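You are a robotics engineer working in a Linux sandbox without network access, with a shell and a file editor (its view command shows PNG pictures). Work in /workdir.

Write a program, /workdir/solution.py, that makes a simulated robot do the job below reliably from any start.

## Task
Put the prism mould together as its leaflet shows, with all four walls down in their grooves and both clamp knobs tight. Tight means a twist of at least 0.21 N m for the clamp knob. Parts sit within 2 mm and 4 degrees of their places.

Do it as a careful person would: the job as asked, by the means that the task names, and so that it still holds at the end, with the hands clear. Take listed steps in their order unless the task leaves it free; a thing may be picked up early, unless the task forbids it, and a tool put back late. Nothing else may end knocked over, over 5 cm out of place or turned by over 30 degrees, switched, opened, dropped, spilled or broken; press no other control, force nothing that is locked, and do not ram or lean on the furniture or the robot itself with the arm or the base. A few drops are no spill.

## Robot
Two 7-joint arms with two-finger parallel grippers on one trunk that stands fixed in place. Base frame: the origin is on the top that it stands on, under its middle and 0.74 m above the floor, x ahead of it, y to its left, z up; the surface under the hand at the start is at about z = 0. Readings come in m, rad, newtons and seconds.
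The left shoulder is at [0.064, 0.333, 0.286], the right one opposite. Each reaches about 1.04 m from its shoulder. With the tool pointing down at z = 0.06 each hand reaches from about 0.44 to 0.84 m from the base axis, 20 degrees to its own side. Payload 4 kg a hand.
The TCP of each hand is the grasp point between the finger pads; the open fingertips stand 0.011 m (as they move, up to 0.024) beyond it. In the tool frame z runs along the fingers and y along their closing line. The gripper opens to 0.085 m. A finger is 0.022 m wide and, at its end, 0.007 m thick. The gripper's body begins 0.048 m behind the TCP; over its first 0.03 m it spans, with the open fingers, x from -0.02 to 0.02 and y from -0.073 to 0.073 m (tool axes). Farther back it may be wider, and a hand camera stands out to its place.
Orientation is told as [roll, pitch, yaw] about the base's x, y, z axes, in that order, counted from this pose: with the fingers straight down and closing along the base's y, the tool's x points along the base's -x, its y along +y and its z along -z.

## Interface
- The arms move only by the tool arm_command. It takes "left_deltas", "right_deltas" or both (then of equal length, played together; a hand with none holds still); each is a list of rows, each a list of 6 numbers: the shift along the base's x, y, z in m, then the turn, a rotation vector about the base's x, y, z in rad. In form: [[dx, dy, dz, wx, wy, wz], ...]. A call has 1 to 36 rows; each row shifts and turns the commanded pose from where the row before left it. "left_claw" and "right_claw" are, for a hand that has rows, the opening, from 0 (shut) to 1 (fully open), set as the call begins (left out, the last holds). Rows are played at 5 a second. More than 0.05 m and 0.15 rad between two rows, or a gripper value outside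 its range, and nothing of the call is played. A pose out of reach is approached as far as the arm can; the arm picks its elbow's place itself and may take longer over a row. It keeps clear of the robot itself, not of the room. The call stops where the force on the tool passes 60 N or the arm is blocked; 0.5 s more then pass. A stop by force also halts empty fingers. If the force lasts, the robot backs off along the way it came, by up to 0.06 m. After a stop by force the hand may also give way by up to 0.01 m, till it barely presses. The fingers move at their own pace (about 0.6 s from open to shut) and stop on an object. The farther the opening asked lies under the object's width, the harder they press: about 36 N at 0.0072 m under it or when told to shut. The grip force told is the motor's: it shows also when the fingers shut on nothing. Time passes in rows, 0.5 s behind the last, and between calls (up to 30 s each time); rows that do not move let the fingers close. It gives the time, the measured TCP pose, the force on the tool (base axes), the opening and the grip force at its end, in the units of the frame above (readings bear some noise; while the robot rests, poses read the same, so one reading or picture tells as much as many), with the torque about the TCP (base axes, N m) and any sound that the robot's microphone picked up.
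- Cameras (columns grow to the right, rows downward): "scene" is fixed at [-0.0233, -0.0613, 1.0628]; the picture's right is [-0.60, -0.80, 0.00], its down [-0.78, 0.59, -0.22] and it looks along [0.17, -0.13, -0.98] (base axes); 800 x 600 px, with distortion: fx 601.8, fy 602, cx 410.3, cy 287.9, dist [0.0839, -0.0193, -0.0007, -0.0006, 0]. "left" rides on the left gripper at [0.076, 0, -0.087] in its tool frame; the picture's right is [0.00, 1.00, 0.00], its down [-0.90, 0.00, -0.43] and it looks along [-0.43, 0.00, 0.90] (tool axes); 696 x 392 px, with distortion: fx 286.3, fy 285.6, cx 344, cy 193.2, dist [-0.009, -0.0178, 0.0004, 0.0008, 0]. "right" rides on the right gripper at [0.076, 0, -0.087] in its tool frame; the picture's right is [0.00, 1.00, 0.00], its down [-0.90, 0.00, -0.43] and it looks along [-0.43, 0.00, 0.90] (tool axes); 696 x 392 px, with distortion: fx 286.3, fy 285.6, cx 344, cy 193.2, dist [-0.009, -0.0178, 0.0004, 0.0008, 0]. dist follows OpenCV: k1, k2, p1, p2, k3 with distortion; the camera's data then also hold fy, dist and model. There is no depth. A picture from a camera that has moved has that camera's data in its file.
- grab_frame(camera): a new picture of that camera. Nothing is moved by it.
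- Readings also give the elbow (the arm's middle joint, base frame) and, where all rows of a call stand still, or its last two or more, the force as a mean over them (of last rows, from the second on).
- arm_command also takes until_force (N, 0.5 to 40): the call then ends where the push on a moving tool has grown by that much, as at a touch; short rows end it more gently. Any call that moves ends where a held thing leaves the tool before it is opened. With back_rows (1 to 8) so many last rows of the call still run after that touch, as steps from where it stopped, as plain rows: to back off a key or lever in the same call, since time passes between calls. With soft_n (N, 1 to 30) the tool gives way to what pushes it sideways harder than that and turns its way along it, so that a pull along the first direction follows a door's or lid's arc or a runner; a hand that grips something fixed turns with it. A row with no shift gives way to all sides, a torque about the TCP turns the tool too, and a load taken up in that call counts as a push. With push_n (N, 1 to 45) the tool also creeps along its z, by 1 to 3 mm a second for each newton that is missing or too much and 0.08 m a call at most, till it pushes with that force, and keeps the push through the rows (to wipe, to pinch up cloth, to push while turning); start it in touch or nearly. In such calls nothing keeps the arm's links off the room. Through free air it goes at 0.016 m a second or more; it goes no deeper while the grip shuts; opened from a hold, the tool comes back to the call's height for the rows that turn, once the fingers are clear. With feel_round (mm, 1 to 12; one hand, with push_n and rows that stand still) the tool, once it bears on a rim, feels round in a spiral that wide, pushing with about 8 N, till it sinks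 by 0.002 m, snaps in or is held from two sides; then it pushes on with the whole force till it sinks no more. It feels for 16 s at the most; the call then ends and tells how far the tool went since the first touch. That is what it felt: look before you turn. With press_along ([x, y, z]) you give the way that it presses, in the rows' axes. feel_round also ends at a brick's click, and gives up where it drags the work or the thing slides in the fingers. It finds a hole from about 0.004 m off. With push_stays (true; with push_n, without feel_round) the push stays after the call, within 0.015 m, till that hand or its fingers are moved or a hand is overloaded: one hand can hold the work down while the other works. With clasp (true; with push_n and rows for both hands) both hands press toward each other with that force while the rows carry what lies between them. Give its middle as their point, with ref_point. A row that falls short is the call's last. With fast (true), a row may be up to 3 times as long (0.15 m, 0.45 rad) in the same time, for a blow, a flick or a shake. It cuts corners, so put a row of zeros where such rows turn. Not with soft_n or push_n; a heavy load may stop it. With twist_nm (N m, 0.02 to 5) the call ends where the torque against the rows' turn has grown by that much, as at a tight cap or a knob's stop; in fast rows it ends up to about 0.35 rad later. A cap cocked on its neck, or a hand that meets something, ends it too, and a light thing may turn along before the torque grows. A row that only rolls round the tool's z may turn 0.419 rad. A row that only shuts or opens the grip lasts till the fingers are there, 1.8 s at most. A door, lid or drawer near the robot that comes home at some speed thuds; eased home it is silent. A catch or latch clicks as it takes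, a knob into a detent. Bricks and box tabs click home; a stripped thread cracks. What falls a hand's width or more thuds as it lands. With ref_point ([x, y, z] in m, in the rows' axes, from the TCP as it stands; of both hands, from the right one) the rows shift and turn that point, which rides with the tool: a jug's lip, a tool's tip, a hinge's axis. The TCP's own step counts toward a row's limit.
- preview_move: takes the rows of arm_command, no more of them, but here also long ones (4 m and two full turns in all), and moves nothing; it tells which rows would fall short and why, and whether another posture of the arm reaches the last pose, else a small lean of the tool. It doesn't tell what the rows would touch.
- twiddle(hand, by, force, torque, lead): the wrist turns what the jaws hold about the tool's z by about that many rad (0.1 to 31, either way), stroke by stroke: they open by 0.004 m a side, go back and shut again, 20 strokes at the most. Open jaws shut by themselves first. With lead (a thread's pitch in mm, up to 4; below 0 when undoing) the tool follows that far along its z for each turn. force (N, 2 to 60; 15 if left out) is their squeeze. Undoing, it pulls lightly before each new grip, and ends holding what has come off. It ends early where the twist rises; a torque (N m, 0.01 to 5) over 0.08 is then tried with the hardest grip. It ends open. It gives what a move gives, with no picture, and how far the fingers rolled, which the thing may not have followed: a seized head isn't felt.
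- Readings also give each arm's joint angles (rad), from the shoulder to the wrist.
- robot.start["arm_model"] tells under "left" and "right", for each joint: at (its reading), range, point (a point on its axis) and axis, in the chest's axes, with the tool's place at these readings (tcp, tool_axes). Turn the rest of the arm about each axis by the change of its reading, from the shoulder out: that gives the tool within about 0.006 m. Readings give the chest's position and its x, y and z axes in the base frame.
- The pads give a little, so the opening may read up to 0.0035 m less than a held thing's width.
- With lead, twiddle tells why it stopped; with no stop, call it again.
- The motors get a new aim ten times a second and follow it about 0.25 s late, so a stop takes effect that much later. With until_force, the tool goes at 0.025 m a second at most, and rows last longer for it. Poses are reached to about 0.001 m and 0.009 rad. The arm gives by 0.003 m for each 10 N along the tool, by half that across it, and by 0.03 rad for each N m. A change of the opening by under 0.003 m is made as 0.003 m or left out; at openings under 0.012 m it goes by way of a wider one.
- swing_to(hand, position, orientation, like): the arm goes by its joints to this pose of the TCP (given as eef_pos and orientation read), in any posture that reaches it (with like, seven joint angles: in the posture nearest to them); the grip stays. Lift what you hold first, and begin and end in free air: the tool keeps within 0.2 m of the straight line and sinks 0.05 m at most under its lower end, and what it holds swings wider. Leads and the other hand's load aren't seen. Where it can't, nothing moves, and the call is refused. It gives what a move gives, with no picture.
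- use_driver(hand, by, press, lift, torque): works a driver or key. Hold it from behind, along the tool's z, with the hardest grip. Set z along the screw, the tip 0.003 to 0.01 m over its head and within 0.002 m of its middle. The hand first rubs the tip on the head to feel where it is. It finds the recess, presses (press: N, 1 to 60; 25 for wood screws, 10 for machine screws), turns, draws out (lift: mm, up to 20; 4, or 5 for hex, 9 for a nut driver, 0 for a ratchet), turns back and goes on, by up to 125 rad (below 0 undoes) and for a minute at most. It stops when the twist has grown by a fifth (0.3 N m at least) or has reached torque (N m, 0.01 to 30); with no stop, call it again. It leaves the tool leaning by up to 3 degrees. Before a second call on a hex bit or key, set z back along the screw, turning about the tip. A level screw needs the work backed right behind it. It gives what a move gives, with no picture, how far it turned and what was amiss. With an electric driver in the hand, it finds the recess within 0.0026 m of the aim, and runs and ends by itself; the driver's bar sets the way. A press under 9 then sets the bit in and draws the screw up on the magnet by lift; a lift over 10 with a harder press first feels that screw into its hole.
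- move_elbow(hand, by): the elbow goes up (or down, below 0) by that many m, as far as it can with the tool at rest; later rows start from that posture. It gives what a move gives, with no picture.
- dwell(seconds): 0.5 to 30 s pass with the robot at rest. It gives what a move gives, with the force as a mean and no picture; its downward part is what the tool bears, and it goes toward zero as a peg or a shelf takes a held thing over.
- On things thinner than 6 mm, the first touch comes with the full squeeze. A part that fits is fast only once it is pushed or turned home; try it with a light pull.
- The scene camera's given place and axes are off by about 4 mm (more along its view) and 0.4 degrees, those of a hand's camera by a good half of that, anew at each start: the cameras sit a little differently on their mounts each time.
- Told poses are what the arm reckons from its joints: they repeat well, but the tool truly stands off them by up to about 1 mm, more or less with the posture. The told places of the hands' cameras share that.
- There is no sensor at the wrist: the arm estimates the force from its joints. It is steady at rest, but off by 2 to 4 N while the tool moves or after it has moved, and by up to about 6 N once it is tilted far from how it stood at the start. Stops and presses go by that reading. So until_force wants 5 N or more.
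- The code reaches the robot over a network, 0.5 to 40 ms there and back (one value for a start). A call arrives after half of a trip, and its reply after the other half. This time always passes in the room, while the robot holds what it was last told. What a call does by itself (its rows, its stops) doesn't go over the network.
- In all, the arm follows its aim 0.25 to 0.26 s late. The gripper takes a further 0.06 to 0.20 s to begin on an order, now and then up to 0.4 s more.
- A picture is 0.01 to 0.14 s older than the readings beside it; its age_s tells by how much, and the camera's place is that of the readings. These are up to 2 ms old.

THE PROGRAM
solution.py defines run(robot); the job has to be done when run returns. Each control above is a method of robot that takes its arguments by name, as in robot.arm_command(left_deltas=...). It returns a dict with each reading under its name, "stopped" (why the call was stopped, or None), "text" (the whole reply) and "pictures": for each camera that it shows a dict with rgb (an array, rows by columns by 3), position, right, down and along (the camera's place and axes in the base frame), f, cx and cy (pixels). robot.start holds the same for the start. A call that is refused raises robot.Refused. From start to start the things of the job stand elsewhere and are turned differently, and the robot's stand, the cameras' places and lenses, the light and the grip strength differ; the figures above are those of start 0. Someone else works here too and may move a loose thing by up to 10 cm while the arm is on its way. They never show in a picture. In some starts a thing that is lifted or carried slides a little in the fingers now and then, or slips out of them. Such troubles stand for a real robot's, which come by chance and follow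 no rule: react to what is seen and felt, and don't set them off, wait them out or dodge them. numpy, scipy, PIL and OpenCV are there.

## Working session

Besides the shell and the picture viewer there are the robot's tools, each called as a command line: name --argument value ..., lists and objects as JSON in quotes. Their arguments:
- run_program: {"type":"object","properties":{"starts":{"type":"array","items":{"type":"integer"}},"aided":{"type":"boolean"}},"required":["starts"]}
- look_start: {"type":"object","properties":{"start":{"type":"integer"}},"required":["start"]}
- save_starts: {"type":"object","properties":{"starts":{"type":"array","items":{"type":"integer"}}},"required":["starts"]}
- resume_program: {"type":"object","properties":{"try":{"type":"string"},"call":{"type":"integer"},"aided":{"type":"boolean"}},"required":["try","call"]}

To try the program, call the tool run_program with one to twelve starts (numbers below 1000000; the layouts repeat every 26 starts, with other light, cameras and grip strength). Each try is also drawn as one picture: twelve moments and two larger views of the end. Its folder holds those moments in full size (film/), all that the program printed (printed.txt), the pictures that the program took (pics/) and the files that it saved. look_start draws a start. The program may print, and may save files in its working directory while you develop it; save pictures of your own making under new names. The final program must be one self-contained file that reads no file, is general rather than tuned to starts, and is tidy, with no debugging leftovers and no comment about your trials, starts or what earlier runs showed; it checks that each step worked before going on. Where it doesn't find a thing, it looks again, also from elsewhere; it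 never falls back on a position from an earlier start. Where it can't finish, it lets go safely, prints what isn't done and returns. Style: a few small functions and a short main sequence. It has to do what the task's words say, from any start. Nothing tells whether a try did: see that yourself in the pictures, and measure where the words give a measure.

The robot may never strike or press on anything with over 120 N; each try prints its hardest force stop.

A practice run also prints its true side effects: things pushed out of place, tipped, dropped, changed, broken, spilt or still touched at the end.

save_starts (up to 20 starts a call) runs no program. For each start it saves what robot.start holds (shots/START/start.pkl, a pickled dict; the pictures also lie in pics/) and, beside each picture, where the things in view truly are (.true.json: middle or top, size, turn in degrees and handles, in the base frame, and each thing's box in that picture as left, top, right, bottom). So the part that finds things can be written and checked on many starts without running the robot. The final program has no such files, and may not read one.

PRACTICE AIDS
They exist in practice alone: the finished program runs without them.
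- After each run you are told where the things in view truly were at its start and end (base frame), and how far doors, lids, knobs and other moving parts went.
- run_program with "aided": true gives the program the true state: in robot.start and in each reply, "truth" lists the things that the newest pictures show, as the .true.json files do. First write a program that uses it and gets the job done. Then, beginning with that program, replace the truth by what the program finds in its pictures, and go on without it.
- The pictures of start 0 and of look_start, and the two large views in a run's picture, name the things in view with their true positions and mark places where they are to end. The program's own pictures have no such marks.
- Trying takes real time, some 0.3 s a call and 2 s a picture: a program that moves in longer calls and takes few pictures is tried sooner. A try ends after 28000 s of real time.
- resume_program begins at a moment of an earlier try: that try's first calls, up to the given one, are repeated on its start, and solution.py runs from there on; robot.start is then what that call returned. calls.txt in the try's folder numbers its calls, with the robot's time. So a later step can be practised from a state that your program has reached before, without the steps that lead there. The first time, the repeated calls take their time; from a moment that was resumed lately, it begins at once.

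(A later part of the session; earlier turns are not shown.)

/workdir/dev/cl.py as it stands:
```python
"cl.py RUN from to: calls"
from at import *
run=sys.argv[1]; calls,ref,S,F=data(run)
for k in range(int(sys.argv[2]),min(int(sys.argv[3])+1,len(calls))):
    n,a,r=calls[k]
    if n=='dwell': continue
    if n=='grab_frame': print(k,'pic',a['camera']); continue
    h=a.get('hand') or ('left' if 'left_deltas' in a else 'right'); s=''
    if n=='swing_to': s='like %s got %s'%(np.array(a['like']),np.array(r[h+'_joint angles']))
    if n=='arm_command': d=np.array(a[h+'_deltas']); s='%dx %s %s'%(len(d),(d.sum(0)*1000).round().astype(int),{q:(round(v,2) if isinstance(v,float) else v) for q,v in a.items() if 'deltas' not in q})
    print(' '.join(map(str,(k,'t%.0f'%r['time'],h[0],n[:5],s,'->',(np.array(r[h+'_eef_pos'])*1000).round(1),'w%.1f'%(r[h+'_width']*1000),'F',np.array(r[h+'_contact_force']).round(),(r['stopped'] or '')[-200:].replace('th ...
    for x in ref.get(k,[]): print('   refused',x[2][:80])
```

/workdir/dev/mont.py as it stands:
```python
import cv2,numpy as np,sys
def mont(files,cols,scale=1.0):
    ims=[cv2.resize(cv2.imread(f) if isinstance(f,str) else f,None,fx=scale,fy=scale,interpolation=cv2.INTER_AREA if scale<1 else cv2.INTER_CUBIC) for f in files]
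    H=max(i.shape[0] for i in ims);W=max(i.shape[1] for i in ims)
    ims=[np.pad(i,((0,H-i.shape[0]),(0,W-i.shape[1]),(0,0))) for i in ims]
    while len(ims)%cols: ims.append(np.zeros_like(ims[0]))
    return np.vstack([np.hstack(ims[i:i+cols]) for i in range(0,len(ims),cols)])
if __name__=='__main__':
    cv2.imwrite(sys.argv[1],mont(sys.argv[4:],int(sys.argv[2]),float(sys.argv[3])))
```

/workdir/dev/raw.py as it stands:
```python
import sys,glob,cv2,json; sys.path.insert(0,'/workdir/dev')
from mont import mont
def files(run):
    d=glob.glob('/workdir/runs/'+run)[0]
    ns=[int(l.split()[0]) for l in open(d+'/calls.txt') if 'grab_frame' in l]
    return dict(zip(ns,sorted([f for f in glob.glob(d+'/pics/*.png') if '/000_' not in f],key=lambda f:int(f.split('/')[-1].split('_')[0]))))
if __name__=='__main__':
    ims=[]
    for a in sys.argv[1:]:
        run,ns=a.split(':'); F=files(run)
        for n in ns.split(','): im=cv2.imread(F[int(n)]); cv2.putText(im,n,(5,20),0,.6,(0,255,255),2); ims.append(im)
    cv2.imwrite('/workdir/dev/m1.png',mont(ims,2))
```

run_program --starts '[235,237,239,241,243,245,247,249,252,253,255,256]' --aided false

```text
start 235: the program ran to its end; ended at 1332 s after 488 calls; force stops 0; side effects: none; picture: runs/033_start235/film.png
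truly, at the start (base frame, m): grooved end plate middle [0.163, -0.085, 0.02], turned -140.0 degrees; grooved end plate middle [0.146, -0.16, 0.02], turned -137.0 degrees; mould wall middle [0.431, 0.363, 0.02], turned -154.0 degrees; mould wall middle [0.177, 0.381, 0.02], turned 101.0 degrees; mould wall middle [0.444, 0.28, 0.02], turned -125.0 degrees; mould wall middle [0.649, 0.214, 0.02], turned -22.0 degrees; clamp knob middle [0.034, 0.103, 0.012], turned 177.0 degrees; clamp knob middle [0.082, -0.231, 0.012], turned -34.0 degrees; prism mould leaflet middle [0.484, -0.04, 0.133], turned -133.0 degrees; prism mould base middle [0.272, 0.124, 0.014], turned -135.0 degrees
truly, at the end (base frame, m): grooved end plate middle [0.202, 0.053, 0.03], turned -135.0 degrees; grooved end plate middle [0.343, 0.194, 0.03], turned 45.0 degrees; mould wall middle [0.29, 0.106, 0.03], turned -135.0 degrees; mould wall middle [0.219, 0.176, 0.03], turned -135.0 degrees; mould wall middle [0.325, 0.071, 0.03], turned -135.0 degrees; mould wall middle [0.254, 0.142, 0.03], turned 45.0 degrees; clamp knob middle [0.198, 0.049, 0.047], turned -87.0 degrees; clamp knob middle [0.347, 0.198, 0.047], turned 96.0 degrees
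The mould is assembled and both knobs are tight. t=1331 setbacks=1

start 237: the program ran to its end; ended at 1166 s after 403 calls; force stops 0; side effects: none; picture: runs/033_start237/film.png
truly, at the start (base frame, m): grooved end plate middle [0.253, -0.02, 0.02], turned 41.0 degrees; grooved end plate middle [0.061, 0.137, 0.02], turned -102.0 degrees; mould wall middle [0.263, 0.36, 0.02], turned -121.0 degrees; mould wall middle [0.494, 0.577, 0.02], turned -57.0 degrees; mould wall middle [0.489, 0.377, 0.02], turned -141.0 degrees; mould wall middle [0.329, 0.468, 0.02], turned 132.0 degrees; clamp knob middle [0.113, -0.137, 0.02], turned -164.0 degrees; clamp knob middle [0.186, -0.219, 0.012], turned -46.0 degrees; prism mould leaflet middle [0.605, 0.046, 0.133], turned -140.0 degrees; prism mould base middle [0.343, 0.194, 0.014], turned -135.0 degrees; knob peg block middle [0.152, -0.121, 0.013], turned -161.0 degrees
truly, at the end (base frame, m): grooved end plate middle [0.413, 0.265, 0.03], turned 45.0 degrees; grooved end plate middle [0.273, 0.124, 0.03], turned -135.0 degrees; mould wall middle [0.29, 0.248, 0.03], turned -135.0 degrees; mould wall middle [0.396, 0.141, 0.03], turned -135.0 degrees; mould wall middle [0.361, 0.177, 0.03], turned -135.0 degrees; mould wall middle [0.325, 0.213, 0.03], turned -135.0 degrees; clamp knob middle [0.417, 0.269, 0.047], turned -130.0 degrees; clamp knob middle [0.269, 0.12, 0.047], turned 64.0 degrees
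The mould is assembled and both knobs are tight. t=1165 setbacks=0

start 239: the program ran to its end; ended at 1165 s after 398 calls; force stops 0; side effects: none; picture: runs/033_start239/film.png
truly, at the start (base frame, m): grooved end plate middle [0.458, -0.454, 0.02], turned -40.0 degrees; grooved end plate middle [0.223, -0.386, 0.02], turned -61.0 degrees; mould wall middle [0.099, -0.075, 0.02], turned 70.0 degrees; mould wall middle [0.16, 0.109, 0.02], turned -108.0 degrees; mould wall middle [0.235, 0.129, 0.02], turned -100.0 degrees; mould wall middle [0.351, 0.083, 0.02], turned 157.0 degrees; clamp knob middle [0.238, -0.613, 0.012], turned -63.0 degrees; clamp knob middle [0.472, -0.249, 0.012], turned -14.0 degrees; prism mould leaflet middle [0.621, -0.14, 0.133], turned -88.0 degrees; prism mould base middle [0.305, -0.12, 0.014], turned -90.0 degrees; knob peg block middle [0.305, -0.51, 0.013], turned -90.0 degrees
truly, at the end (base frame, m): grooved end plate middle [0.305, -0.02, 0.03], turned 90.0 degrees; grooved end plate middle [0.305, -0.22, 0.03], turned -90.0 degrees; mould wall middle [0.231, -0.12, 0.03], turned 90.0 degrees; mould wall middle [0.281, -0.12, 0.03], turned -90.0 degrees; mould wall middle [0.331, -0.12, 0.03], turned -90.0 degrees; mould wall middle [0.381, -0.12, 0.03], turned 90.0 degrees; clamp knob middle [0.305, -0.225, 0.047], turned -180.0 degrees; clamp knob middle [0.305, -0.015, 0.047], turned -38.0 degrees; knob peg block middle [0.305, -0.51, 0.013], turned -90.0 degrees
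The mould is assembled and both knobs are tight. t=1165 setbacks=0

start 241: the program ran to its end; ended at 1154 s after 402 calls; force stops 0; side effects: none; picture: runs/033_start241/film.png
truly, at the start (base frame, m): grooved end plate middle [0.44, -0.447, 0.02], turned 10.0 degrees; grooved end plate middle [0.254, -0.36, 0.02], turned -9.0 degrees; mould wall middle [0.149, -0.073, 0.02], turned -68.0 degrees; mould wall middle [0.375, 0.09, 0.02], turned 6.0 degrees; mould wall middle [0.41, 0.178, 0.02], turned -178.0 degrees; mould wall middle [0.199, 0.114, 0.02], turned -85.0 degrees; clamp knob middle [0.309, -0.595, 0.012], turned -108.0 degrees; clamp knob middle [0.146, -0.316, 0.012], turned -138.0 degrees; prism mould leaflet middle [0.608, -0.076, 0.133], turned -95.0 degrees; prism mould base middle [0.305, -0.12, 0.014], turned -90.0 degrees; knob peg block middle [0.24, -0.545, 0.013], turned -76.0 degrees
truly, at the end (base frame, m): grooved end plate middle [0.305, -0.02, 0.03], turned 90.0 degrees; grooved end plate middle [0.306, -0.22, 0.03], turned -90.0 degrees; mould wall middle [0.33, -0.119, 0.03], turned -90.0 degrees; mould wall middle [0.381, -0.119, 0.03], turned -90.0 degrees; mould wall middle [0.281, -0.12, 0.03], turned 90.0 degrees; mould wall middle [0.231, -0.119, 0.03], turned -90.0 degrees; clamp knob middle [0.305, -0.225, 0.047], turned -127.0 degrees; clamp knob middle [0.305, -0.015, 0.047], turned -39.0 degrees; knob peg block middle [0.24, -0.545, 0.013], turned -76.0 degrees
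The mould is assembled and both knobs are tight. t=1153 setbacks=0

start 243: the program ran to its end; ended at 1158 s after 397 calls; force stops 0; side effects: none; picture: runs/033_start243/film.png
truly, at the start (base frame, m): grooved end plate middle [0.335, -0.457, 0.02], turned 74.0 degrees; grooved end plate middle [0.295, -0.745, 0.02], turned -124.0 degrees; mould wall middle [0.305, 0.016, 0.02], turned -77.0 degrees; mould wall middle [0.077, -0.117, 0.02], turned 90.0 degrees; mould wall middle [0.196, 0.081, 0.02], turned -59.0 degrees; mould wall middle [0.4, 0.041, 0.02], turned -78.0 degrees; clamp knob middle [0.179, -0.598, 0.012], turned -127.0 degrees; clamp knob middle [0.429, -0.373, 0.012], turned -77.0 degrees; knob peg block middle [0.305, -0.61, 0.013], turned -90.0 degrees; prism mould leaflet middle [0.598, -0.191, 0.133], turned -90.0 degrees; prism mould base middle [0.305, -0.22, 0.014], turned -90.0 degrees
truly, at the end (base frame, m): grooved end plate middle [0.305, -0.12, 0.03], turned 90.0 degrees; grooved end plate middle [0.305, -0.32, 0.03], turned -90.0 degrees; mould wall middle [0.38, -0.22, 0.03], turned -90.0 degrees; mould wall middle [0.231, -0.22, 0.03], turned 90.0 degrees; mould wall middle [0.281, -0.219, 0.03], turned -90.0 degrees; mould wall middle [0.33, -0.22, 0.03], turned -90.0 degrees; clamp knob middle [0.305, -0.115, 0.047], turned 147.0 degrees; clamp knob middle [0.305, -0.325, 0.047], turned -129.0 degrees; knob peg block middle [0.305, -0.61, 0.013], turned -90.0 degrees
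The mould is assembled and both knobs are tight. t=1158 setbacks=0

start 245: the program ran to its end; ended at 1276 s after 453 calls; force stops 0; side effects: none; picture: runs/033_start245/film.png
truly, at the start (base frame, m): grooved end plate middle [0.261, 0.21, 0.02], turned 48.0 degrees; grooved end plate middle [0.159, -0.149, 0.02], turned 179.0 degrees; mould wall middle [0.635, 0.218, 0.02], turned 178.0 degrees; mould wall middle [0.754, 0.072, 0.02], turned 158.0 degrees; mould wall middle [0.71, -0.032, 0.02], turned -167.0 degrees; mould wall middle [0.718, -0.159, 0.02], turned -2.0 degrees; clamp knob middle [0.411, 0.175, 0.012], turned 72.0 degrees; clamp knob middle [0.0, -0.086, 0.012], turned -122.0 degrees; prism mould base middle [0.48, -0.005, 0.014], turned 180.0 degrees; prism mould leaflet middle [0.573, -0.324, 0.133], turned 174.0 degrees; knob peg block middle [0.09, -0.005, 0.013], turned 180.0 degrees
truly, at the end (base frame, m): grooved end plate middle [0.58, -0.005, 0.03], turned -1.0 degrees; grooved end plate middle [0.38, -0.005, 0.03], turned -180.0 degrees; mould wall middle [0.48, -0.08, 0.03], turned 180.0 degrees; mould wall middle [0.48, 0.02, 0.03], turned -180.0 degrees; mould wall middle [0.48, -0.03, 0.03], turned -180.0 degrees; mould wall middle [0.481, 0.07, 0.03], turned 0.0 degrees; clamp knob middle [0.375, -0.005, 0.047], turned 94.0 degrees; clamp knob middle [0.585, -0.005, 0.047], turned -130.0 degrees
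The mould is assembled and both knobs are tight. t=1275 setbacks=1

start 247: the program ran to its end; ended at 1362 s after 486 calls; force stops 0; side effects: none; picture: runs/033_start247/film.png
truly, at the start (base frame, m): grooved end plate middle [0.261, -0.378, 0.02], turned -158.0 degrees; grooved end plate middle [0.456, -0.212, 0.02], turned -54.0 degrees; mould wall middle [0.157, -0.181, 0.02], turned 138.0 degrees; mould wall middle [-0.104, -0.024, 0.02], turned 129.0 degrees; mould wall middle [0.054, -0.23, 0.02], turned 133.0 degrees; mould wall middle [0.147, 0.285, 0.02], turned 27.0 degrees; clamp knob middle [0.614, -0.348, 0.012], turned -168.0 degrees; clamp knob middle [0.484, -0.304, 0.012], turned -60.0 degrees; knob peg block middle [0.506, -0.357, 0.013], turned -45.0 degrees; prism mould leaflet middle [0.451, 0.138, 0.133], turned -39.0 degrees; prism mould base middle [0.23, -0.081, 0.014], turned -45.0 degrees
truly, at the end (base frame, m): grooved end plate middle [0.301, -0.152, 0.03], turned -45.0 degrees; grooved end plate middle [0.159, -0.011, 0.03], turned 134.0 degrees; mould wall middle [0.212, -0.099, 0.03], turned 135.0 degrees; mould wall middle [0.176, -0.134, 0.03], turned 135.0 degrees; mould wall middle [0.248, -0.064, 0.03], turned 135.0 degrees; mould wall middle [0.283, -0.028, 0.03], turned -45.0 degrees; clamp knob middle [0.156, -0.007, 0.047], turned 5.0 degrees; clamp knob middle [0.304, -0.156, 0.047], turned -43.0 degrees; mortar prism middle [0.092, 0.544, 0.02], turned -42.0 degrees; mortar prism middle [0.136, 0.501, 0.02], turned -47.0 degrees; mortar prism middle [0.18, 0.457, 0.02], turned -40.0 degrees
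The mould is assembled and both knobs are tight. t=1362 setbacks=3

start 249: the program ran to its end; ended at 1307 s after 464 calls; force stops 0; side effects: none; picture: runs/033_start249/film.png
truly, at the start (base frame, m): grooved end plate middle [0.128, -0.083, 0.02], turned 157.0 degrees; grooved end plate middle [0.456, -0.508, 0.02], turned -36.0 degrees; mould wall middle [0.326, 0.186, 0.02], turned -68.0 degrees; mould wall middle [0.213, 0.11, 0.02], turned -121.0 degrees; mould wall middle [0.528, 0.24, 0.02], turned 91.0 degrees; mould wall middle [0.389, 0.135, 0.02], turned -92.0 degrees; clamp knob middle [0.153, -0.329, 0.012], turned -175.0 degrees; prism mould leaflet middle [0.6, -0.179, 0.133], turned -96.0 degrees; prism mould base middle [0.305, -0.12, 0.014], turned -90.0 degrees; mortar prism middle [0.65, 0.296, 0.02], turned -85.0 degrees; mortar prism middle [0.65, 0.358, 0.02], turned -92.0 degrees
truly, at the end (base frame, m): grooved end plate middle [0.305, -0.22, 0.03], turned -90.0 degrees; grooved end plate middle [0.305, -0.02, 0.03], turned 90.0 degrees; mould wall middle [0.33, -0.119, 0.03], turned -90.0 degrees; mould wall middle [0.23, -0.119, 0.03], turned -90.0 degrees; mould wall middle [0.38, -0.121, 0.03], turned 90.0 degrees; mould wall middle [0.28, -0.119, 0.03], turned -90.0 degrees; clamp knob middle [0.305, -0.015, 0.047], turned -132.0 degrees; clamp knob middle [0.305, -0.225, 0.047], turned -2.0 degrees; knob peg block middle [0.172, -0.466, 0.013], turned -93.0 degrees
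The mould is assembled and both knobs are tight. t=1306 setbacks=1

start 252: the program ran to its end; ended at 575 s after 260 calls; force stops 0; side effects: none; picture: runs/033_start252/film.png
truly, at the start (base frame, m): grooved end plate middle [0.273, -0.488, 0.02], turned 119.0 degrees; grooved end plate middle [0.398, -0.394, 0.02], turned 3.0 degrees; mould wall middle [0.018, -0.087, 0.02], turned 10.0 degrees; mould wall middle [0.188, 0.006, 0.02], turned -77.0 degrees; mould wall middle [0.405, -0.195, 0.02], turned -79.0 degrees; mould wall middle [0.386, 0.049, 0.02], turned -34.0 degrees; clamp knob middle [0.256, -0.745, 0.012], turned -130.0 degrees; clamp knob middle [0.402, -0.623, 0.012], turned 5.0 degrees; knob peg block middle [0.255, -0.66, 0.013], turned -90.0 degrees; prism mould leaflet middle [0.545, -0.304, 0.133], turned -89.0 degrees; prism mould base middle [0.255, -0.27, 0.014], turned -90.0 degrees; mortar prism middle [0.6, 0.146, 0.02], turned -85.0 degrees; mortar prism middle [0.6, 0.208, 0.02], turned -92.0 degrees; mortar prism middle [0.6, 0.27, 0.02], turned -87.0 degrees
truly, at the end (base frame, m): grooved end plate middle [0.255, -0.37, 0.03], turned -90.0 degrees; grooved end plate middle [0.255, -0.17, 0.03], turned 90.0 degrees; mould wall middle [0.022, -0.098, 0.005], turned 9.0 degrees; mould wall middle [0.231, -0.271, 0.03], turned -90.0 degrees; mould wall middle [0.331, -0.27, 0.03], turned -90.0 degrees; mould wall middle [0.28, -0.27, 0.03], turned 90.0 degrees; clamp knob middle [0.256, -0.745, 0.012], turned -130.0 degrees; clamp knob middle [0.402, -0.623, 0.012], turned 5.0 degrees; knob peg block middle [0.255, -0.66, 0.013], turned -90.0 degrees
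Not done: wall 4, the left knob, the right knob. t=575 setbacks=24

start 253: the program ran to its end; ended at 1145 s after 397 calls; force stops 0; side effects: none; picture: runs/033_start253/film.png
truly, at the start (base frame, m): grooved end plate middle [0.361, -0.229, 0.02], turned 89.0 degrees; grooved end plate middle [0.267, -0.324, 0.02], turned -87.0 degrees; mould wall middle [0.332, 0.292, 0.02], turned -88.0 degrees; mould wall middle [0.43, 0.032, 0.02], turned -88.0 degrees; mould wall middle [0.122, 0.191, 0.02], turned -22.0 degrees; mould wall middle [0.45, 0.24, 0.02], turned -85.0 degrees; clamp knob middle [0.421, -0.331, 0.012], turned -119.0 degrees; clamp knob middle [0.124, -0.269, 0.012], turned -93.0 degrees; prism mould leaflet middle [0.629, -0.022, 0.133], turned -97.0 degrees; prism mould base middle [0.305, -0.02, 0.014], turned -90.0 degrees; knob peg block middle [0.305, -0.41, 0.013], turned -90.0 degrees; mortar prism middle [0.65, 0.396, 0.02], turned -85.0 degrees
truly, at the end (base frame, m): grooved end plate middle [0.305, 0.08, 0.03], turned 90.0 degrees; grooved end plate middle [0.305, -0.12, 0.03], turned -90.0 degrees; mould wall middle [0.33, -0.02, 0.03], turned -90.0 degrees; mould wall middle [0.23, -0.02, 0.03], turned -90.0 degrees; mould wall middle [0.38, -0.02, 0.03], turned -90.0 degrees; mould wall middle [0.28, -0.02, 0.03], turned 90.0 degrees; clamp knob middle [0.305, 0.085, 0.047], turned -129.0 degrees; clamp knob middle [0.305, -0.125, 0.047], turned 8.0 degrees
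The mould is assembled and both knobs are tight. t=1144 setbacks=1

start 255: the program ran to its end; ended at 1206 s after 419 calls; force stops 0; side effects: none; picture: runs/033_start255/film.png
truly, at the start (base frame, m): grooved end plate middle [0.212, -0.444, 0.02], turned 66.0 degrees; grooved end plate middle [0.488, -0.499, 0.02], turned -96.0 degrees; mould wall middle [0.165, -0.164, 0.02], turned -78.0 degrees; mould wall middle [0.277, 0.136, 0.02], turned -61.0 degrees; mould wall middle [0.222, -0.01, 0.02], turned -163.0 degrees; mould wall middle [0.405, 0.055, 0.02], turned -134.0 degrees; clamp knob middle [0.18, -0.534, 0.012], turned 79.0 degrees; clamp knob middle [0.454, -0.321, 0.012], turned -9.0 degrees; prism mould leaflet middle [0.629, -0.132, 0.133], turned -96.0 degrees; mortar prism middle [0.65, 0.196, 0.02], turned -85.0 degrees; knob peg block middle [0.305, -0.61, 0.013], turned -90.0 degrees; mortar prism middle [0.65, 0.258, 0.02], turned -92.0 degrees; prism mould base middle [0.305, -0.22, 0.014], turned -90.0 degrees
truly, at the end (base frame, m): grooved end plate middle [0.305, -0.32, 0.03], turned -89.0 degrees; grooved end plate middle [0.305, -0.12, 0.03], turned 90.0 degrees; mould wall middle [0.23, -0.22, 0.03], turned -90.0 degrees; mould wall middle [0.33, -0.22, 0.03], turned -90.0 degrees; mould wall middle [0.38, -0.22, 0.03], turned -90.0 degrees; mould wall middle [0.28, -0.22, 0.03], turned -90.0 degrees; clamp knob middle [0.305, -0.115, 0.047], turned -87.0 degrees; clamp knob middle [0.305, -0.325, 0.047], turned 10.0 degrees; knob peg block middle [0.305, -0.61, 0.013], turned -90.0 degrees
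The mould is assembled and both knobs are tight. t=1206 setbacks=0

start 256: the program ran to its end; ended at 1211 s after 408 calls; force stops 0; side effects: none; picture: runs/033_start256/film.png
truly, at the start (base frame, m): grooved end plate middle [0.047, -0.209, 0.02], turned -103.0 degrees; grooved end plate middle [0.224, 0.066, 0.02], turned 169.0 degrees; mould wall middle [0.71, -0.121, 0.02], turned -12.0 degrees; mould wall middle [0.861, -0.126, 0.02], turned 100.0 degrees; mould wall middle [0.72, 0.192, 0.02], turned 116.0 degrees; mould wall middle [0.741, 0.046, 0.02], turned 155.0 degrees; clamp knob middle [0.296, -0.08, 0.012], turned -87.0 degrees; clamp knob middle [0.209, -0.103, 0.012], turned -108.0 degrees; prism mould leaflet middle [0.58, -0.31, 0.133], turned 170.0 degrees; prism mould base middle [0.48, -0.005, 0.014], turned 180.0 degrees
truly, at the end (base frame, m): grooved end plate middle [0.38, -0.005, 0.03], turned -180.0 degrees; grooved end plate middle [0.58, -0.005, 0.03], turned 0.0 degrees; mould wall middle [0.479, 0.02, 0.03], turned 0.0 degrees; mould wall middle [0.48, 0.07, 0.03], turned 180.0 degrees; mould wall middle [0.48, -0.08, 0.03], turned 0.0 degrees; mould wall middle [0.48, -0.03, 0.03], turned 0.0 degrees; clamp knob middle [0.585, -0.005, 0.047], turned 52.0 degrees; clamp knob middle [0.375, -0.005, 0.047], turned -88.0 degrees
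The mould is assembled and both knobs are tight. t=1210 setbacks=0
```

```bash
cd /workdir/dev && ./sb 033 | cut -c1-700; grep -n "take\|!!" ../runs/033_start252/log.txt | cut -c1-200 | head -30
```

```text
== 033_start235
316 left arm was stopped: stopped in row 3 (left hand): held thing left tool |488 The mould is assembled and both knobs are tight.
== 033_start237
403 The mould is assembled and both knobs are tight.
== 033_start239
398 The mould is assembled and both knobs are tight.
== 033_start241
401 The mould is assembled and both knobs are tight.
== 033_start243
397 The mould is assembled and both knobs are tight.
== 033_start245
384 clamp knob is not where it was. |452 The mould is assembled and both knobs are tight.
== 033_start247
258 right hand met something on its way. x3 |486 The mould is assembled and both knobs are tight.
== 033_start249
368 clamp knob is not where it was. |464 The mould is assembled and both knobs are tight.
== 033_start252
250 left arm was stopped: stopped in row 2 (left hand): held thing left tool |256 no wall can be reached. x23 |260 Not done: wall 4, left knob, right knob.
== 033_start253
165 right arm was stopped: stopped in row 2 (right hand): held thing left tool |396 The mould is assembled and both knobs are tight.
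== 033_start255
419 The mould is assembled and both knobs are tight.
== 033_start256
408 The mould is assembled and both knobs are tight.
20: 72   146 take right end plate [ 398.74 -394.99   20.  ] grasp 1 tilt 12 [-0.4   0.58 -0.    2.16 -0.38  0.53 -0.79]
32:103   223 take right end plate [ 272.78 -489.92   20.  ] grasp 0 tilt 12 [-0.92  0.49 -0.    2.46 -0.92  0.26 -0.83]
44:132   270 take right wall [ 405.27 -194.83   20.  ] grasp 1 tilt 12 [ 0.55  0.64 -0.    2.04  0.37  0.57  0.88]
55:163   337 take left wall [385.42  46.69  20.  ] grasp 0 tilt 12 [ 0.7   0.79  0.    1.65 -0.03  0.91 -0.08]
67:201   426 take left wall [187.84   6.15  20.  ] grasp 0 tilt 12 [1.22 0.67 0.   1.95 0.04 0.73 0.1 ]
80:236   505 take left wall [ 18.34 -86.73  20.  ] grasp 19 tilt 19 [ 1.38  0.99 -0.74  1.55  0.69  1.24  0.66]
84:250   526 !! Trying again: the left arm was stopped: stopped in row 2 (left hand): the held thing left the tool; the commanded pose is now the measured one.
88:256   537 !! Trying again: no wall can be reached.
91:256   537 !! Trying again: no wall can be reached.
94:256   537 !! Trying again: no wall can be reached.
97:256   537 !! Trying again: no wall can be reached.
100:256   537 !! Trying again: no wall can be reached.
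103:256   537 !! Trying again: no wall can be reached.
106:256   537 !! Trying again: no wall can be reached.
109:256   537 !! Trying again: no wall can be reached.
112:256   537 !! Trying again: no wall can be reached.
115:256   537 !! Trying again: no wall can be reached.
118:256   537 !! Trying again: no wall can be reached.
121:256   537 !! Trying again: no wall can be reached.
124:256   537 !! Trying again: no wall can be reached.
127:256   537 !! Trying again: no wall can be reached.
130:256   537 !! Trying again: no wall can be reached.
133:256   537 !! Trying again: no wall can be reached.
136:256   537 !! Trying again: no wall can be reached.
139:256   537 !! Trying again: no wall can be reached.
142:256   537 !! Trying again: no wall can be reached.
145:256   537 !! Trying again: no wall can be reached.
148:256   537 !! Trying again: no wall can be reached.
151:256   537 !! Trying again: no wall can be reached.
154:256   537 !! Trying again: no wall can be reached.
```

```bash
cd /workdir/dev && sed -n 80,92p ../runs/033_start252/log.txt | cut -c1-220; python3 cl.py 033_start252 236 260 | cut -c1-200; cat at.py; ./lg 033_start247 240 345 | cut -c1-200
```

```text
236   505 take left wall [ 18.34 -86.73  20.  ] grasp 19 tilt 19 [ 1.38  0.99 -0.74  1.55  0.69  1.24  0.66]
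242   516   confirm 0.80 wall at [ 18.5 -87.1  20. ] yaw 9.7 tilt 0.0
247   522   confirm 0.82 wall at [ 18.7 -86.8  20. ] yaw 9.6 tilt 0.0
250   526    arm_command ["left joints allow a turn about the tool's z of: [2.793, -2.967]", 'stopped in row 2 (left hand): the held thing left the tool; the commanded pose is now the measured one']
250   526 !! Trying again: the left arm was stopped: stopped in row 2 (left hand): the held thing left the tool; the commanded pose is now the measured one.
252   532  detect ['wall'] 0 cpu 0.0
256   537  detect ['wall'] 1 cpu 1.2
256   537   found wall 0.81 [ 22.1  -98.63   5.  ] [-0.  1. -0.]
256   537 !! Trying again: no wall can be reached.
256   537  detect ['wall'] 1 cpu 1.2
256   537   found wall 0.81 [ 22.1  -98.63   5.  ] [-0.  1. -0.]
256   537 !! Trying again: no wall can be reached.
256   537  detect ['wall'] 1 cpu 1.2
236 pic left
237 t508 l arm_c 1x [0 0 0 0 0 0] {'left_claw': 0.35} -> [231. -276.5 136.5] w30.4 F [0. 2. -0.] 
238 t511 l swing like [1.05 0.66 -0.42 0.97 0.35 1.6 0.17] got [1.05 0.66 -0.41 0.98 0.34 1.6 0.17] -> [268.1 -178.3 306.8] w30.4 F [-1. 2. -0.] 
239 t512 l swing like [1.38 0.41 -0.43 1.45 0.23 1.55 0.4 ] got [1.37 0.41 -0.45 1.45 0.24 1.55 0.38] -> [51.7 -62.6 296.6] w30.4 F [0. 2. -2.] 
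240 t514 l swing like [1.38 0.91 -0.79 1.37 0.61 1.47 0.76] got [1.38 0.91 -0.77 1.37 0.6 1.46 0.78] -> [-3.6 -123.4 126. ] w30.4 F [-1. -0. -1.] 
242 pic left
243 t517 l arm_c 1x [0 0 0 0 0 -1] {'until_force': 10} -> [-2.7 -124.3 126.7] w30.4 F [-1. -1. 1.] 
244 t520 l arm_c 5x [0 30 -75 0 0 0] {'until_force': 10} -> [-3. -93.8 51.1] w30.4 F [1. 2. 0.] 
245 t521 l arm_c 1x [0 0 -12 0 0 0] {'until_force': 10} -> [-3.2 -94.1 39.5] w30.4 F [-0. 1. 1.] 
247 pic left
248 t524 l arm_c 1x [0 0 0 0 0 -3] {} -> [-3.2 -94.1 39.4] w30.4 F [-0. 1. 1.] 
249 t525 l arm_c 1x [0 0 0 0 0 0] {'left_claw': 0.0} -> [-3.3 -94.4 39.4] w10.0 F [-1. 1. 1.] 
250 t526 l arm_c 5x [0 0 87 0 0 0] {'until_force': 20} -> [-3.6 -93.5 73.4] w0.0 F [0. 2. -1.] stopped in row 2 (left hand): the held thing left the tool
251 t528 l arm_c 1x [0 0 0 0 0 0] {'left_claw': 0.5} -> [-3.6 -93.4 73.2] w42.4 F [0. 2. -1.] 
252 t532 l arm_c 5x [0 0 87 0 0 0] {'until_force': 20} -> [-3.6 -93.7 161. ] w42.4 F [-1. 2. -0.] 
253 t534 l swing like [0.99 0.59 -0.72 1.71 0.29 1.11 0.71] got [0.98 0.6 -0.74 1.7 0.3 1.11 0.7 ] -> [72.2 -75.5 167.7] w42.4 F [-2. 2. 0.] 
254 t536 l swing like [0.53 0.59 -0.94 1.93 -0.01 0.7 0.72] got [0.54 0.58 -0.93 1.93 -0.02 0.7 0.73] -> [78.3 -94.2 178.6] w42.4 F [-1. -1. 0.] 
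256 pic left
257 t569 l swing like [-0.03 0.34 -0.66 1.81 0.05 0.96 0.61] got [0. 0.33 -0.62 1.81 0.03 0.97 0.63] -> [396.9 94.4 231.9] w42.4 F [-2. 4. 2.] 
258 t571 l swing like [-0.59 0.09 -0.39 1.68 0.13 1.23 0.48] got [-0.52 0.08 -0.32 1.69 0.12 1.23 0.49] -> [428.3 440.8 339.1] w42.4 F [1. 2. -1.] 
259 t574 l swing like [-1.3 0.05 0. 1.55 0. 1.4 0.73] got [-1.08 0.04 0.24 1.55 -0.01 1.4 0.75] -> [162.2 694.4 390.8] w42.4 F [0. 1. -2.] 
260 t575 l swing like [-1.3 0.05 0. 1.55 0. 1.4 0.75] got [-1.08 0.04 0.24 1.56 -0.02 1.4 0.77] -> [162.2 694.4 390.1] w42.4 F [1. 2. -1.] 
"at(run,n): the Cell (current src) as it was after call n and its computing (pre=True: before the computing)"
from data import *
import __main__ as M, functools, re
from raw import files
from mont import mont
load(*[f.split('/')[-1][:-3] for f in sorted(glob.glob('/workdir/src/*.py'))])
np.set_printoptions(precision=2,suppress=True,linewidth=170)
def _all(f):
    f=open(f,'rb'); o=[]
    while True:
        try: o.append(pickle.load(f))
        except Exception: return o
@functools.lru_cache(8)
def data(run):
    d=glob.glob('/workdir/runs/'+run)[0]; R=_all(d+'/rec.pkl'); st=R[0]
    for c,p in st['pictures'].items(): p['rgb']=cv2.imread(f'{d}/pics/000_{c}.png')[...,::-1].copy()
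    calls=[('start',{},st)]; ref={}
    for x in R[1:]:
        if isinstance(x[2],str): ref.setdefault(len(calls)-1,[]).append(x)
        else: calls.append(x)
    S={}; m=None
    for s in _all(d+'/state.pkl'):
        m=s['maps']=m if s['maps'] is None else s['maps']; S.setdefault(s['n'],s)
    return calls,ref,S,files(run)
class C0: pass
def _thing(t):
    th=M.Thing(next(s for s in M.SHAPES if s.name==t[0]),None); th.__dict__.update(t[1]); return th
def at(run,n,pre=False,views=1):
    calls,ref,S,F=data(run); s=S[n-1 if pre else n]; r=C0(); r.start=calls[0][2]
    sn=M.Cell.snap; M.Cell.snap=lambda *a:None; c=M.Cell(r); M.Cell.snap=sn
    c.things=[_thing(t) for t in s['things']]; c.last_seen=s['last_seen']
    for a,x in zip(c.arms,s['arms']):
        a.aim,a.opening,a.lens.mount_error,a.lens.table_colours=x['aim'],x['opening'],x['mount'],list(x['tc'])
        if x['load']: a.load=M.Load.__new__(M.Load); a.load.__dict__.update(x['load'][1],thing=_thing(x['load'][0]))
    last=lambda k:next(x[2] for x in calls[k::-1] if x[0]!='grab_frame')
    ns=[k for k in s['views']+([n] if pre and n in F else []) if k] or [max(k for k in F if k<=n)]
    for k in ns[-views:] if views else []:
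        c.reply=last(k); h=calls[k][1]['camera']; p=dict(calls[k][2]['pictures'][h],rgb=cv2.imread(F[k])[...,::-1].copy()); c.arm=c.arms[M.HANDS.index(h)]
        c.snap(c.arm,dict(pictures={h:p})).n=k; c.truth=calls[k][2].get('truth')
    c.reply=last(n); c.seen,c.bare,c.floor=np.float64(s['maps'])
    return c
def err(c,th,T=None):
    m=M.apply(th.pose if T is None else T,th.shape.middle[None])[0]; k={'end plate':'plate','wall':'wall','clamp knob':'clamp'}[th.shape.name]
    return min([(m-t['centre'])*1000 for t in c.truth if k in t['name']]+[np.full(3,999)],key=M.norm)
def draw(c,v=None,k=1,items=None,gain=140):
    v=v or c.views[-1]; im=np.clip((np.maximum(v.light[...,::-1],0)**(1/2.2))*gain,0,255).astype(np.uint8); im[~v.free]=im[~v.free]*.85+[35,0,0]
    im=cv2.resize(im,None,fx=k,fy=k,interpolation=cv2.INTER_CUBIC)
    for sh,T,col in items or [(t.shape,t.pose,(0,0,255)) for t in c.things]+[(a.load.thing.shape,a.load.thing.pose,(0,255,0)) for a in c.arms if a.load]:
        L=M.inverse(v.pose)@T; P,_,ok=sh.outline(M.inverse(L)[:3,3]); u=((v.lens.pixels(M.apply(L,P[ok]))+.5)*k).astype(int); u=u[(u>=0).all(1)&(u<im.shape[1::-1]).all(1)]
        im[u[:,1],u[:,0]]=col
    cv2.putText(im,str(v.n),(5,20),0,.6,(0,255,255),2); return im
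if __name__=='__main__':
    ims=[]; k=1
    for a in sys.argv[1:]:
        if ':' not in a: k=float(a); continue
        run,ns=a.split(':'); ims+=[draw(at(run,int(n)),k=k) for n in ns.split(',')]
    cv2.imwrite('/workdir/dev/m1.png',mont(ims,max(1,int(2.05/k))))
240 498 touch [3.17 -2.94 0.1 -2.49 1.98 4.23] [0.6 -1.6 -5.6]
241 499 inserted [0.19 0.46 0.5 -2.49 1.98 4.23] [-1.3 -0.5 -4.6]
241 499 let go [212.61 -98.77 10. ] [0.19 0.46 0.5 -2.49 1.98 4.23]
245 506 take right wall [-104.5 -25.38 20. ] grasp 284 tilt 50 [2.44 1.23 0.64 1.2 -0.34 1.72 -2.69]
256 538 confirm 0.74 wall at [-105.9 -24. 20. ] yaw 129.5 tilt 0.0
258 543 touch [-12.93 1.2 14.64 2. 3.33 1.96] [1.4 -0.2 -0.9]
258 543 !! Trying again: the right hand met something on its way.
260 549 take right wall [-105.9 -24.01 20. ] grasp 284 tilt 50 [2.44 1.23 0.64 1.19 -0.33 1.72 -2.68]
265 556 confirm 0.84 wall at [-105.9 -24. 20. ] yaw 129.5 tilt 0.0
267 562 touch [-14.5 0.91 15.34 2. 3.33 1.57] [1.5 0.8 2.1]
267 562 !! Trying again: the right hand met something on its way.
269 567 take right wall [-105.93 -24.01 20. ] grasp 285 tilt 50 [2.44 1.23 0.64 1.19 -0.33 1.72 -2.68]
274 575 confirm 0.83 wall at [-105.9 -24. 20. ] yaw -50.5 tilt 0.0
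276 580 touch [-12.91 0.49 14.64 0.46 2.05 1.64] [1.8 -0.7 -0.2]
276 580 !! Trying again: the right hand met something on its way.
278 586 take right wall [-105.92 -24. 20. ] grasp 144 tilt 25 [1.53 1.32 -1.29 1.55 1.01 1.63 2.42]
290 616 confirm 0.77 wall at [-104.6 -25.6 20. ] yaw 129.7 tilt 0.0
295 624 confirm 0.67 wall at [-105.1 -25.8 20. ] yaw 129.1 tilt 0.0
301 641 width 0.01 29.5
304 643 inspect [-0. -0.29 0.01 0.07 0.01 -0.49] 0.01 wall at [-42.7 126.2 142.8] yaw 129.0 tilt 0.2
310 654 inspect [0. 0.19 -0.01 -0.96 -0.02 2.29] 0.01 wall at [-19.7 180.2 111.5] yaw -5.7 tilt 0.1
313 661 touch [0.14 -0.03 12. 0.33 2.97 -0.92] [-0.3 0.9 -2.5]
313 661 let go [-19.91 180.02 0. ] [0.05 -0.01 -0. 0.33 2.97 -0. ]
314 662 take left wall [-19.91 180.02 20. ] grasp 240 tilt 38 [2.7 0.75 0. 2.32 0.49 0.73 0.06]
325 696 confirm 0.74 wall at [-20.6 180.6 20. ] yaw -5.7 tilt 0.0
329 702 confirm 0.75 wall at [-20.9 180.7 20. ] yaw -5.6 tilt 0.0
332 709 width 0.01 29.1
335 711 inspect [-0.99 0.17 0.05 2.02 0.69 2.9 ] 0.01 wall at [-20.3 180.3 107.5] yaw -5.7 tilt 0.1
341 724 inspect [0. -0.29 -1.62 2.71 1.69 3.3 ] 0.01 wall at [176.6 -136.3 154.6] yaw 135.0 tilt 0.4
345 730 inspect [-0.05 0.03 0.03 -0.22 0.02 0.12] 0.01 wall at [175.5 -135.2 78.2] yaw 135.0 tilt 0.2
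345 730 base 0.18 base at [230.5 -81. 5.2] yaw -45.1 tilt 0.0
```

View /workdir/runs/033_start252/film.png

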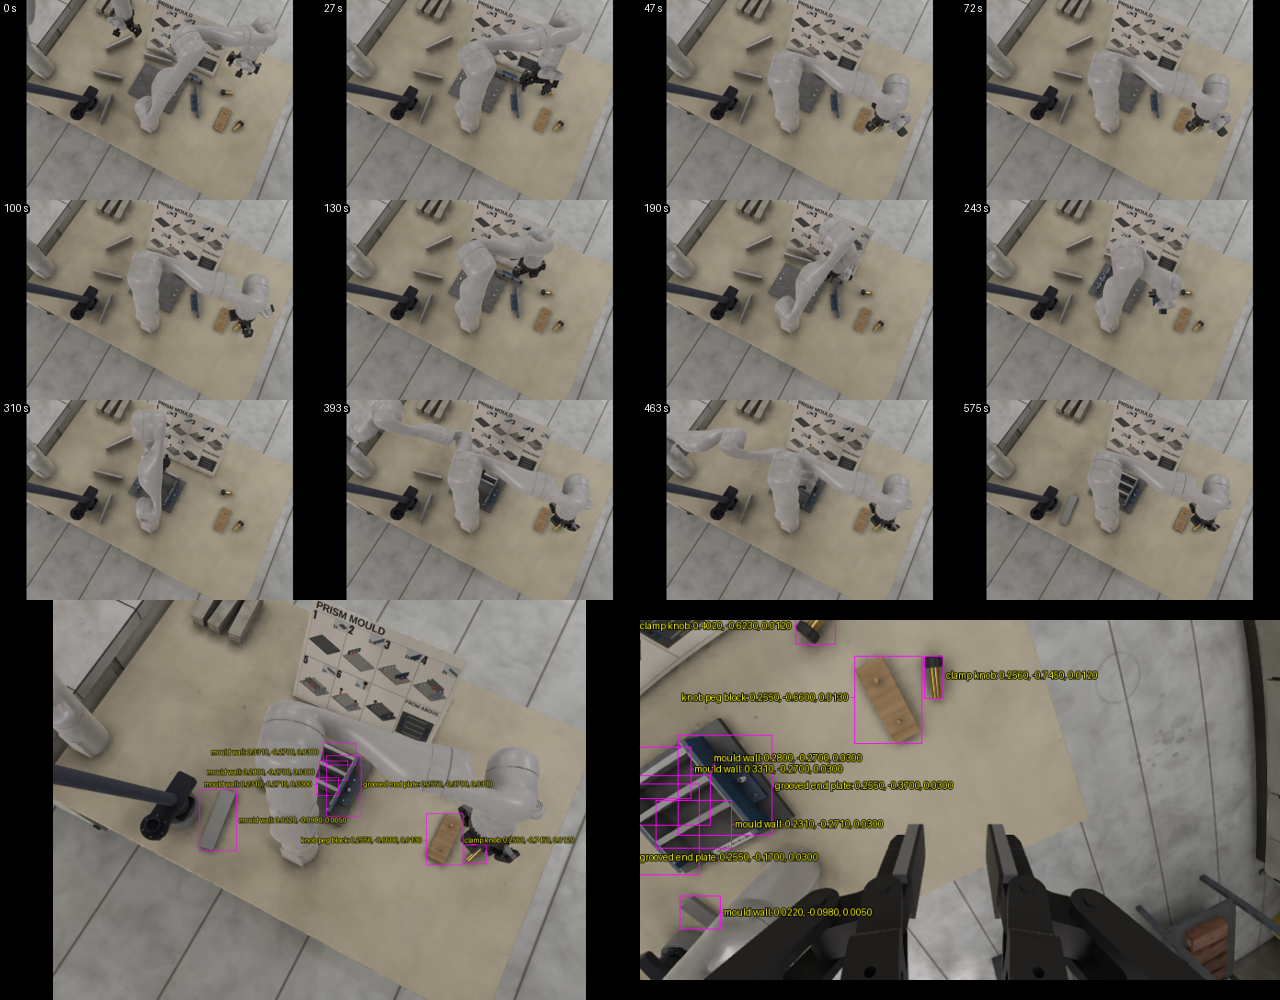

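```bash
cd /workdir/dev; cat t16.py; cat data.py; cat ed.py; cat mkhack.sh; sed -n 1,60p hack.py
```

```text
from vw import *
args=sys.argv[1:]; sys.argv=sys.argv[:1]; exec(open('t10.py').read()); load('h_plan'); CASES=[]
R={**pickle.load(open('det0.pkl','rb')),**pickle.load(open('det1.pkl','rb'))}
SEATS=[(PLATE,pose((-.105,0,.01),np.pi/2*Z)),(PLATE,pose((.105,0,.01),-np.pi/2*Z))]+[(WALL,pose((0,y,.01))) for y in(.075,.025,-.025,-.075)]+[(KNOB,pose((x,0,.016))) for x in(-.105,.105)]
for s in (STARTS[int(args[0])::2] if len(args)==1 else map(int,args[1:])):
    t0=time.time(); c=cellof(survey(s)); c.things=[Thing(SH[k],T) for k,T in R[s][0] if k in('knob','leaflet','block')]+[Thing(SH[k],T) for k,T in TRUTH[s%26] if k not in('knob','leaflet','block')]
    c.floor[cv2.dilate(c.table,np.ones((11,11)))>0]=LOW_FLOOR; out=[]
    for a in c.arms: c.reply[a.name+'_joint angles']=a.rest
    for part,S in SEATS:
        S=c.of(BASE)[0].pose@S
        for it in range(4):
            try: arm,th,n,q=best_pick(c,part,S)
            except Setback as e: out.append('FAIL '+KN[part]+str([t.middle.round(2).tolist() for t in c.loose(part)])); break
            g=part.grasps; sh,hov=arm.way_out(q,g.hands[n],arm.obstacles()); T=arm.chain.forward(q)[2][0]
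            ok=route(arm.chain,arm.rest,hov,lambda p:arm.clearance(p,g.hands[n],arm.obstacles())) is not None
            CASES.append((s,arm.name,arm.rest,hov,g.hands[n],arm.obstacles(),c.floor))
            c.things.remove(th); G=Grasps([(g.squared[n],g.squared[n],g.widths[n],0,g.uses[n])]); tk=np.where([[a is arm] for a in c.arms],0,np.inf)
            cost,ch,place,q2=best_transfer(c,th,S,G,tk); T2=arm.chain.forward(q2)[2][0]
            balls=np.vstack([hand_balls(g.widths[n]),np.c_[apply(inverse(g.squared[n]),part.outer),[.003]*len(part.outer)]])
            sh2,h2=arm.way_out(q,balls,arm.obstacles()); sh3,h3=arm.way_out(q2,balls,arm.obstacles(),part.depth+.006)
            w=route(arm.chain,h2,h3,lambda p:arm.clearance(p,balls,arm.obstacles()))
            CASES.append((s,arm.name,h2,h3,balls,arm.obstacles(),c.floor))
            out.append('%s%s%d>%s%d%s%s%s%s'%(KN[part][0],arm.name[0].upper(),np.degrees(np.arccos(min(1,-T[2,2])))+.5,'s' if place is not S else '',np.degrees(np.arccos(min(1,-T2[2,2])))+.5,'' if g.costs[n]<.5 else '(c%.0f)'%g.costs[n],'' if ok else ' NOWAY1',' NOWAY2' if w is None else '','' if len(sh2)==1 else '~%d'%len(sh2)))
            if len(args)>1 and ('NOWAY' in out[-1] or g.costs[n]>5): print(out[-1],th.middle.round(2),q.round(2),q2.round(2),np.round(sh,2).tolist(),np.round(sh2,2).tolist(),arm.clearance(q,g.hands[n],arm.obstacles(),False))
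            th.pose=place; c.things.append(th)
            if place is S: th.fitted=True; break
    print(s,s%26,round(time.time()-t0),' '.join(out),flush=True)
if len(args)==1: pickle.dump(CASES,open(f'routes{args[0]}.pkl','wb'))
import sys; sys.path.insert(0,'/workdir/dev')
from vz import *
import glob,time
def load(*fs):
    for f in fs: exec(compile(open(f'/workdir/src/{f}.py').read(),f'/workdir/src/{f}.py','exec'),sys.modules['__main__'].__dict__)
def _pose(p,a):
    T=np.eye(4); T[:3,:3]=Rot.from_euler('z',a,degrees=True).as_matrix(); T[:3,3]=p; return T
NAMES={'grooved end plate':'plate','mould wall':'wall','clamp knob':'knob','prism mould base':'base','prism mould leaflet':'leaflet','knob peg block':'block','mortar prism':'prism'}
def conv(t):
    k=NAMES[t['name']]; c=np.array(t['centre'])
    if k=='knob': return k,_pose(c,0)
    T=_pose([c[0],c[1],max(t['foot_top_z'][0],0)],t['yaw'])
    if k=='plate': T=T@_pose([.0055,0,0],-90)
    if k in('block','prism') and t['size'][0]<t['size'][1]: T=T@_pose([0,0,0],90)
    return k,T
def survey(s): return pickle.load(open(glob.glob('/workdir/runs/01[456]_start%s/shots.pkl'%s)[0],'rb'))
STARTS=sorted([int(f.split('start')[1].split('/')[0]) for f in glob.glob('/workdir/runs/01[456]_start*/shots.pkl')],key=lambda s:s%26)
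def truth(s):
    L=[t for f in glob.glob(f'/workdir/shots/{s%26}/pics/*.true.json') for t in json.load(open(f))['things']]
    for s2 in STARTS:
        if s2%26==s%26: L=[t for sh in survey(s2)['shots'] for t in sh['truth']]+L
    R=[]
    for t in L:
        if t['name'] in NAMES:
            k,T=conv(t)
            if not any(k==k2 and np.linalg.norm((T-T2)[:3,3])<.01 for k2,T2 in R): R.append((k,T))
    return R
if __name__=='__main__':
    pickle.dump({s:truth(s) for s in range(26)},open('/workdir/dev/truth.pkl','wb'))
TRUTH=pickle.load(open('/workdir/dev/truth.pkl','rb'))
def ed(f,*pairs):
    f='/workdir/'+(f if '/' in f else 'src/%s.py'%f); s=open(f).read()
    for a,b in zip(pairs[::2],pairs[1::2]):
        if isinstance(a,tuple):
            i=s.index(a[0]); j=s.index(a[1],i+1) if a[1] else len(s); s=s[:i]+b+s[j:]
        else:
            assert a in s,(f,a); s=s.replace(a,b)
    open(f,'w').write(s)
python3 - $1 <<'P'
import pickle,sys
m=pickle.load(open('/workdir/shots/4/start.pkl','rb'))['arm_model']
r=lambda f:open('/workdir/'+f).read()
open('/workdir/solution.py','w').write(r('src/a_head.py')+r('src/b_kin.py')+r('dev/meas_in.py')+r('dev/hack.py').replace('MODEL=%s','MODEL='+repr(m))+r(sys.argv[1]))
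P
import pickle,time
DOWN=np.diag([-1.,1,-1])
np.set_printoptions(precision=2,suppress=True,linewidth=170)
MODEL=%s
MOUNT={'right':P6(np.array([0.2432,-1.9029,2.1227,0.9152,0.0332,-3.2089])/1000),'left':P6(np.array([2.07,1.1,0,0.9,0.8,-0.8])/1000)}
def tool(p,yaw,pitch=0): return pose(p,Rotation.from_euler('yz',[pitch,yaw]).as_matrix()@DOWN)
class H:
    def __init__(s,robot):
        s.r=robot; s.last=robot.start; s.shots=[]; s.aim={h:s.T(h) for h in HANDS}
        s.C={h:Chain(MODEL[h],[0,0,0.2858]) for h in HANDS}
    def T(s,h): return pose(s.last[h+'_eef_pos'],Rotation.from_euler('xyz',s.last[h+'_orientation']).as_matrix()@DOWN)
    def rep(s,h,tag,t=None):
        r=s.last; extra=[l for l in r['text'].split('\n') if not l.startswith(('left_','right_','chest','time','left joints','right joints'))]
        print(tag,r['time'],'' if t is None else difference(t,s.T(h))*1000,'F',r[h+'_contact_force'],'M',r[h+'_wrist_torque'],'w',r[h+'_width'],r[h+'_grip_force'],[e[:230] if 'changed by' not in e else 'TOUCH' for e in extra] or '')
    def goto(s,h,t,then=None):
        q,_=s.C[h].solve(t); q0=np.array(s.last[h+'_joint angles'])
        ez=s.C[h].forward(q)[0][:,3,2]
        q=q[np.argmin(abs(q-q0).sum(1)-10*ez-30*np.minimum(s.C[h].margin(q),0.25))]
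        s.last=s.r.swing_to(hand=h,position=t[:3,3].tolist(),orientation=Rotation.from_matrix(t[:3,:3]@DOWN).as_euler('xyz').tolist(),like=q.tolist()); s.rep(h,'swing',t); s.aim[h]=t
    def rows(s,h,rows,tag='rows',t=None,**kw):
        if 'claw' in kw: kw[h+'_claw']=kw.pop('claw')
        s.last=s.r.arm_command(**{h+'_deltas':np.array(rows,float).tolist()},**kw); s.rep(h,tag,t)
    def line(s,h,t,step=0.02,tag='line',**kw):
        d=difference(s.aim[h],t); n=int(np.ceil(max(norm(d[:3])/step,norm(d[3:])/0.1,1)))
        s.rows(h,[d/n]*n+[0*d]*(0 if 'until_force' in kw else 1),tag,t,**kw)
        if s.last['stopped']: t=moved(t,unit(d[:3])*(unit(d[:3])@(s.T(h)[:3,3]-t[:3,3])))
        s.aim[h]=t
    def grip(s,h,w): s.rows(h,[[0]*6]*5,'grip',claw=w/0.085)
    def shot(s,h,name=''):
        r=s.r.grab_frame(camera=h); s.shots.append(dict(name=name,hand=h,pic=r['pictures'][h],T=s.T(h) if h!='scene' else None)); s.truth=r.get('truth')
        pickle.dump(s.shots,open('shots.pkl','wb'))
        return V(r['pictures'][h])
    def see(s,h,model,T0,name=''):
        v=s.shot(h,name); f=lambda x:model
        x,r,ms=fit([(v,f)],lambda x:[inverse(v.told@MOUNT[h])@T0@P6(x)],[.002,.002,.0003,1e-4,1e-4,.02],(5,3,2,2))
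        print('see',name,x*1000,np.median(abs(r))); return T0@P6(x*[1,1,0,0,0,1])
PLATE=([((-.022,-.088,0),(-.014,.088,.04)),((-.0141,-.045,0),(.014,.045,.006))]+[((-.025,a,0),(-.02195,b,.04)) for a,b in((-.088,-.0805),(-.0695,-.0305),(-.0195,.0195),(.0305,.0695),(.0805,.088))],[((0,0,.006),.0048),((0,.033,.006),.0036),((0,-.033,.006),.0036)])
WALL=([((-.0825,-.005,0),(.0825,.005,.04))],[])
BASE=pose([0.305,-0.17,0],[0,0,-np.pi/2])
def up(t,z): return moved(t,[0,0,z])
```

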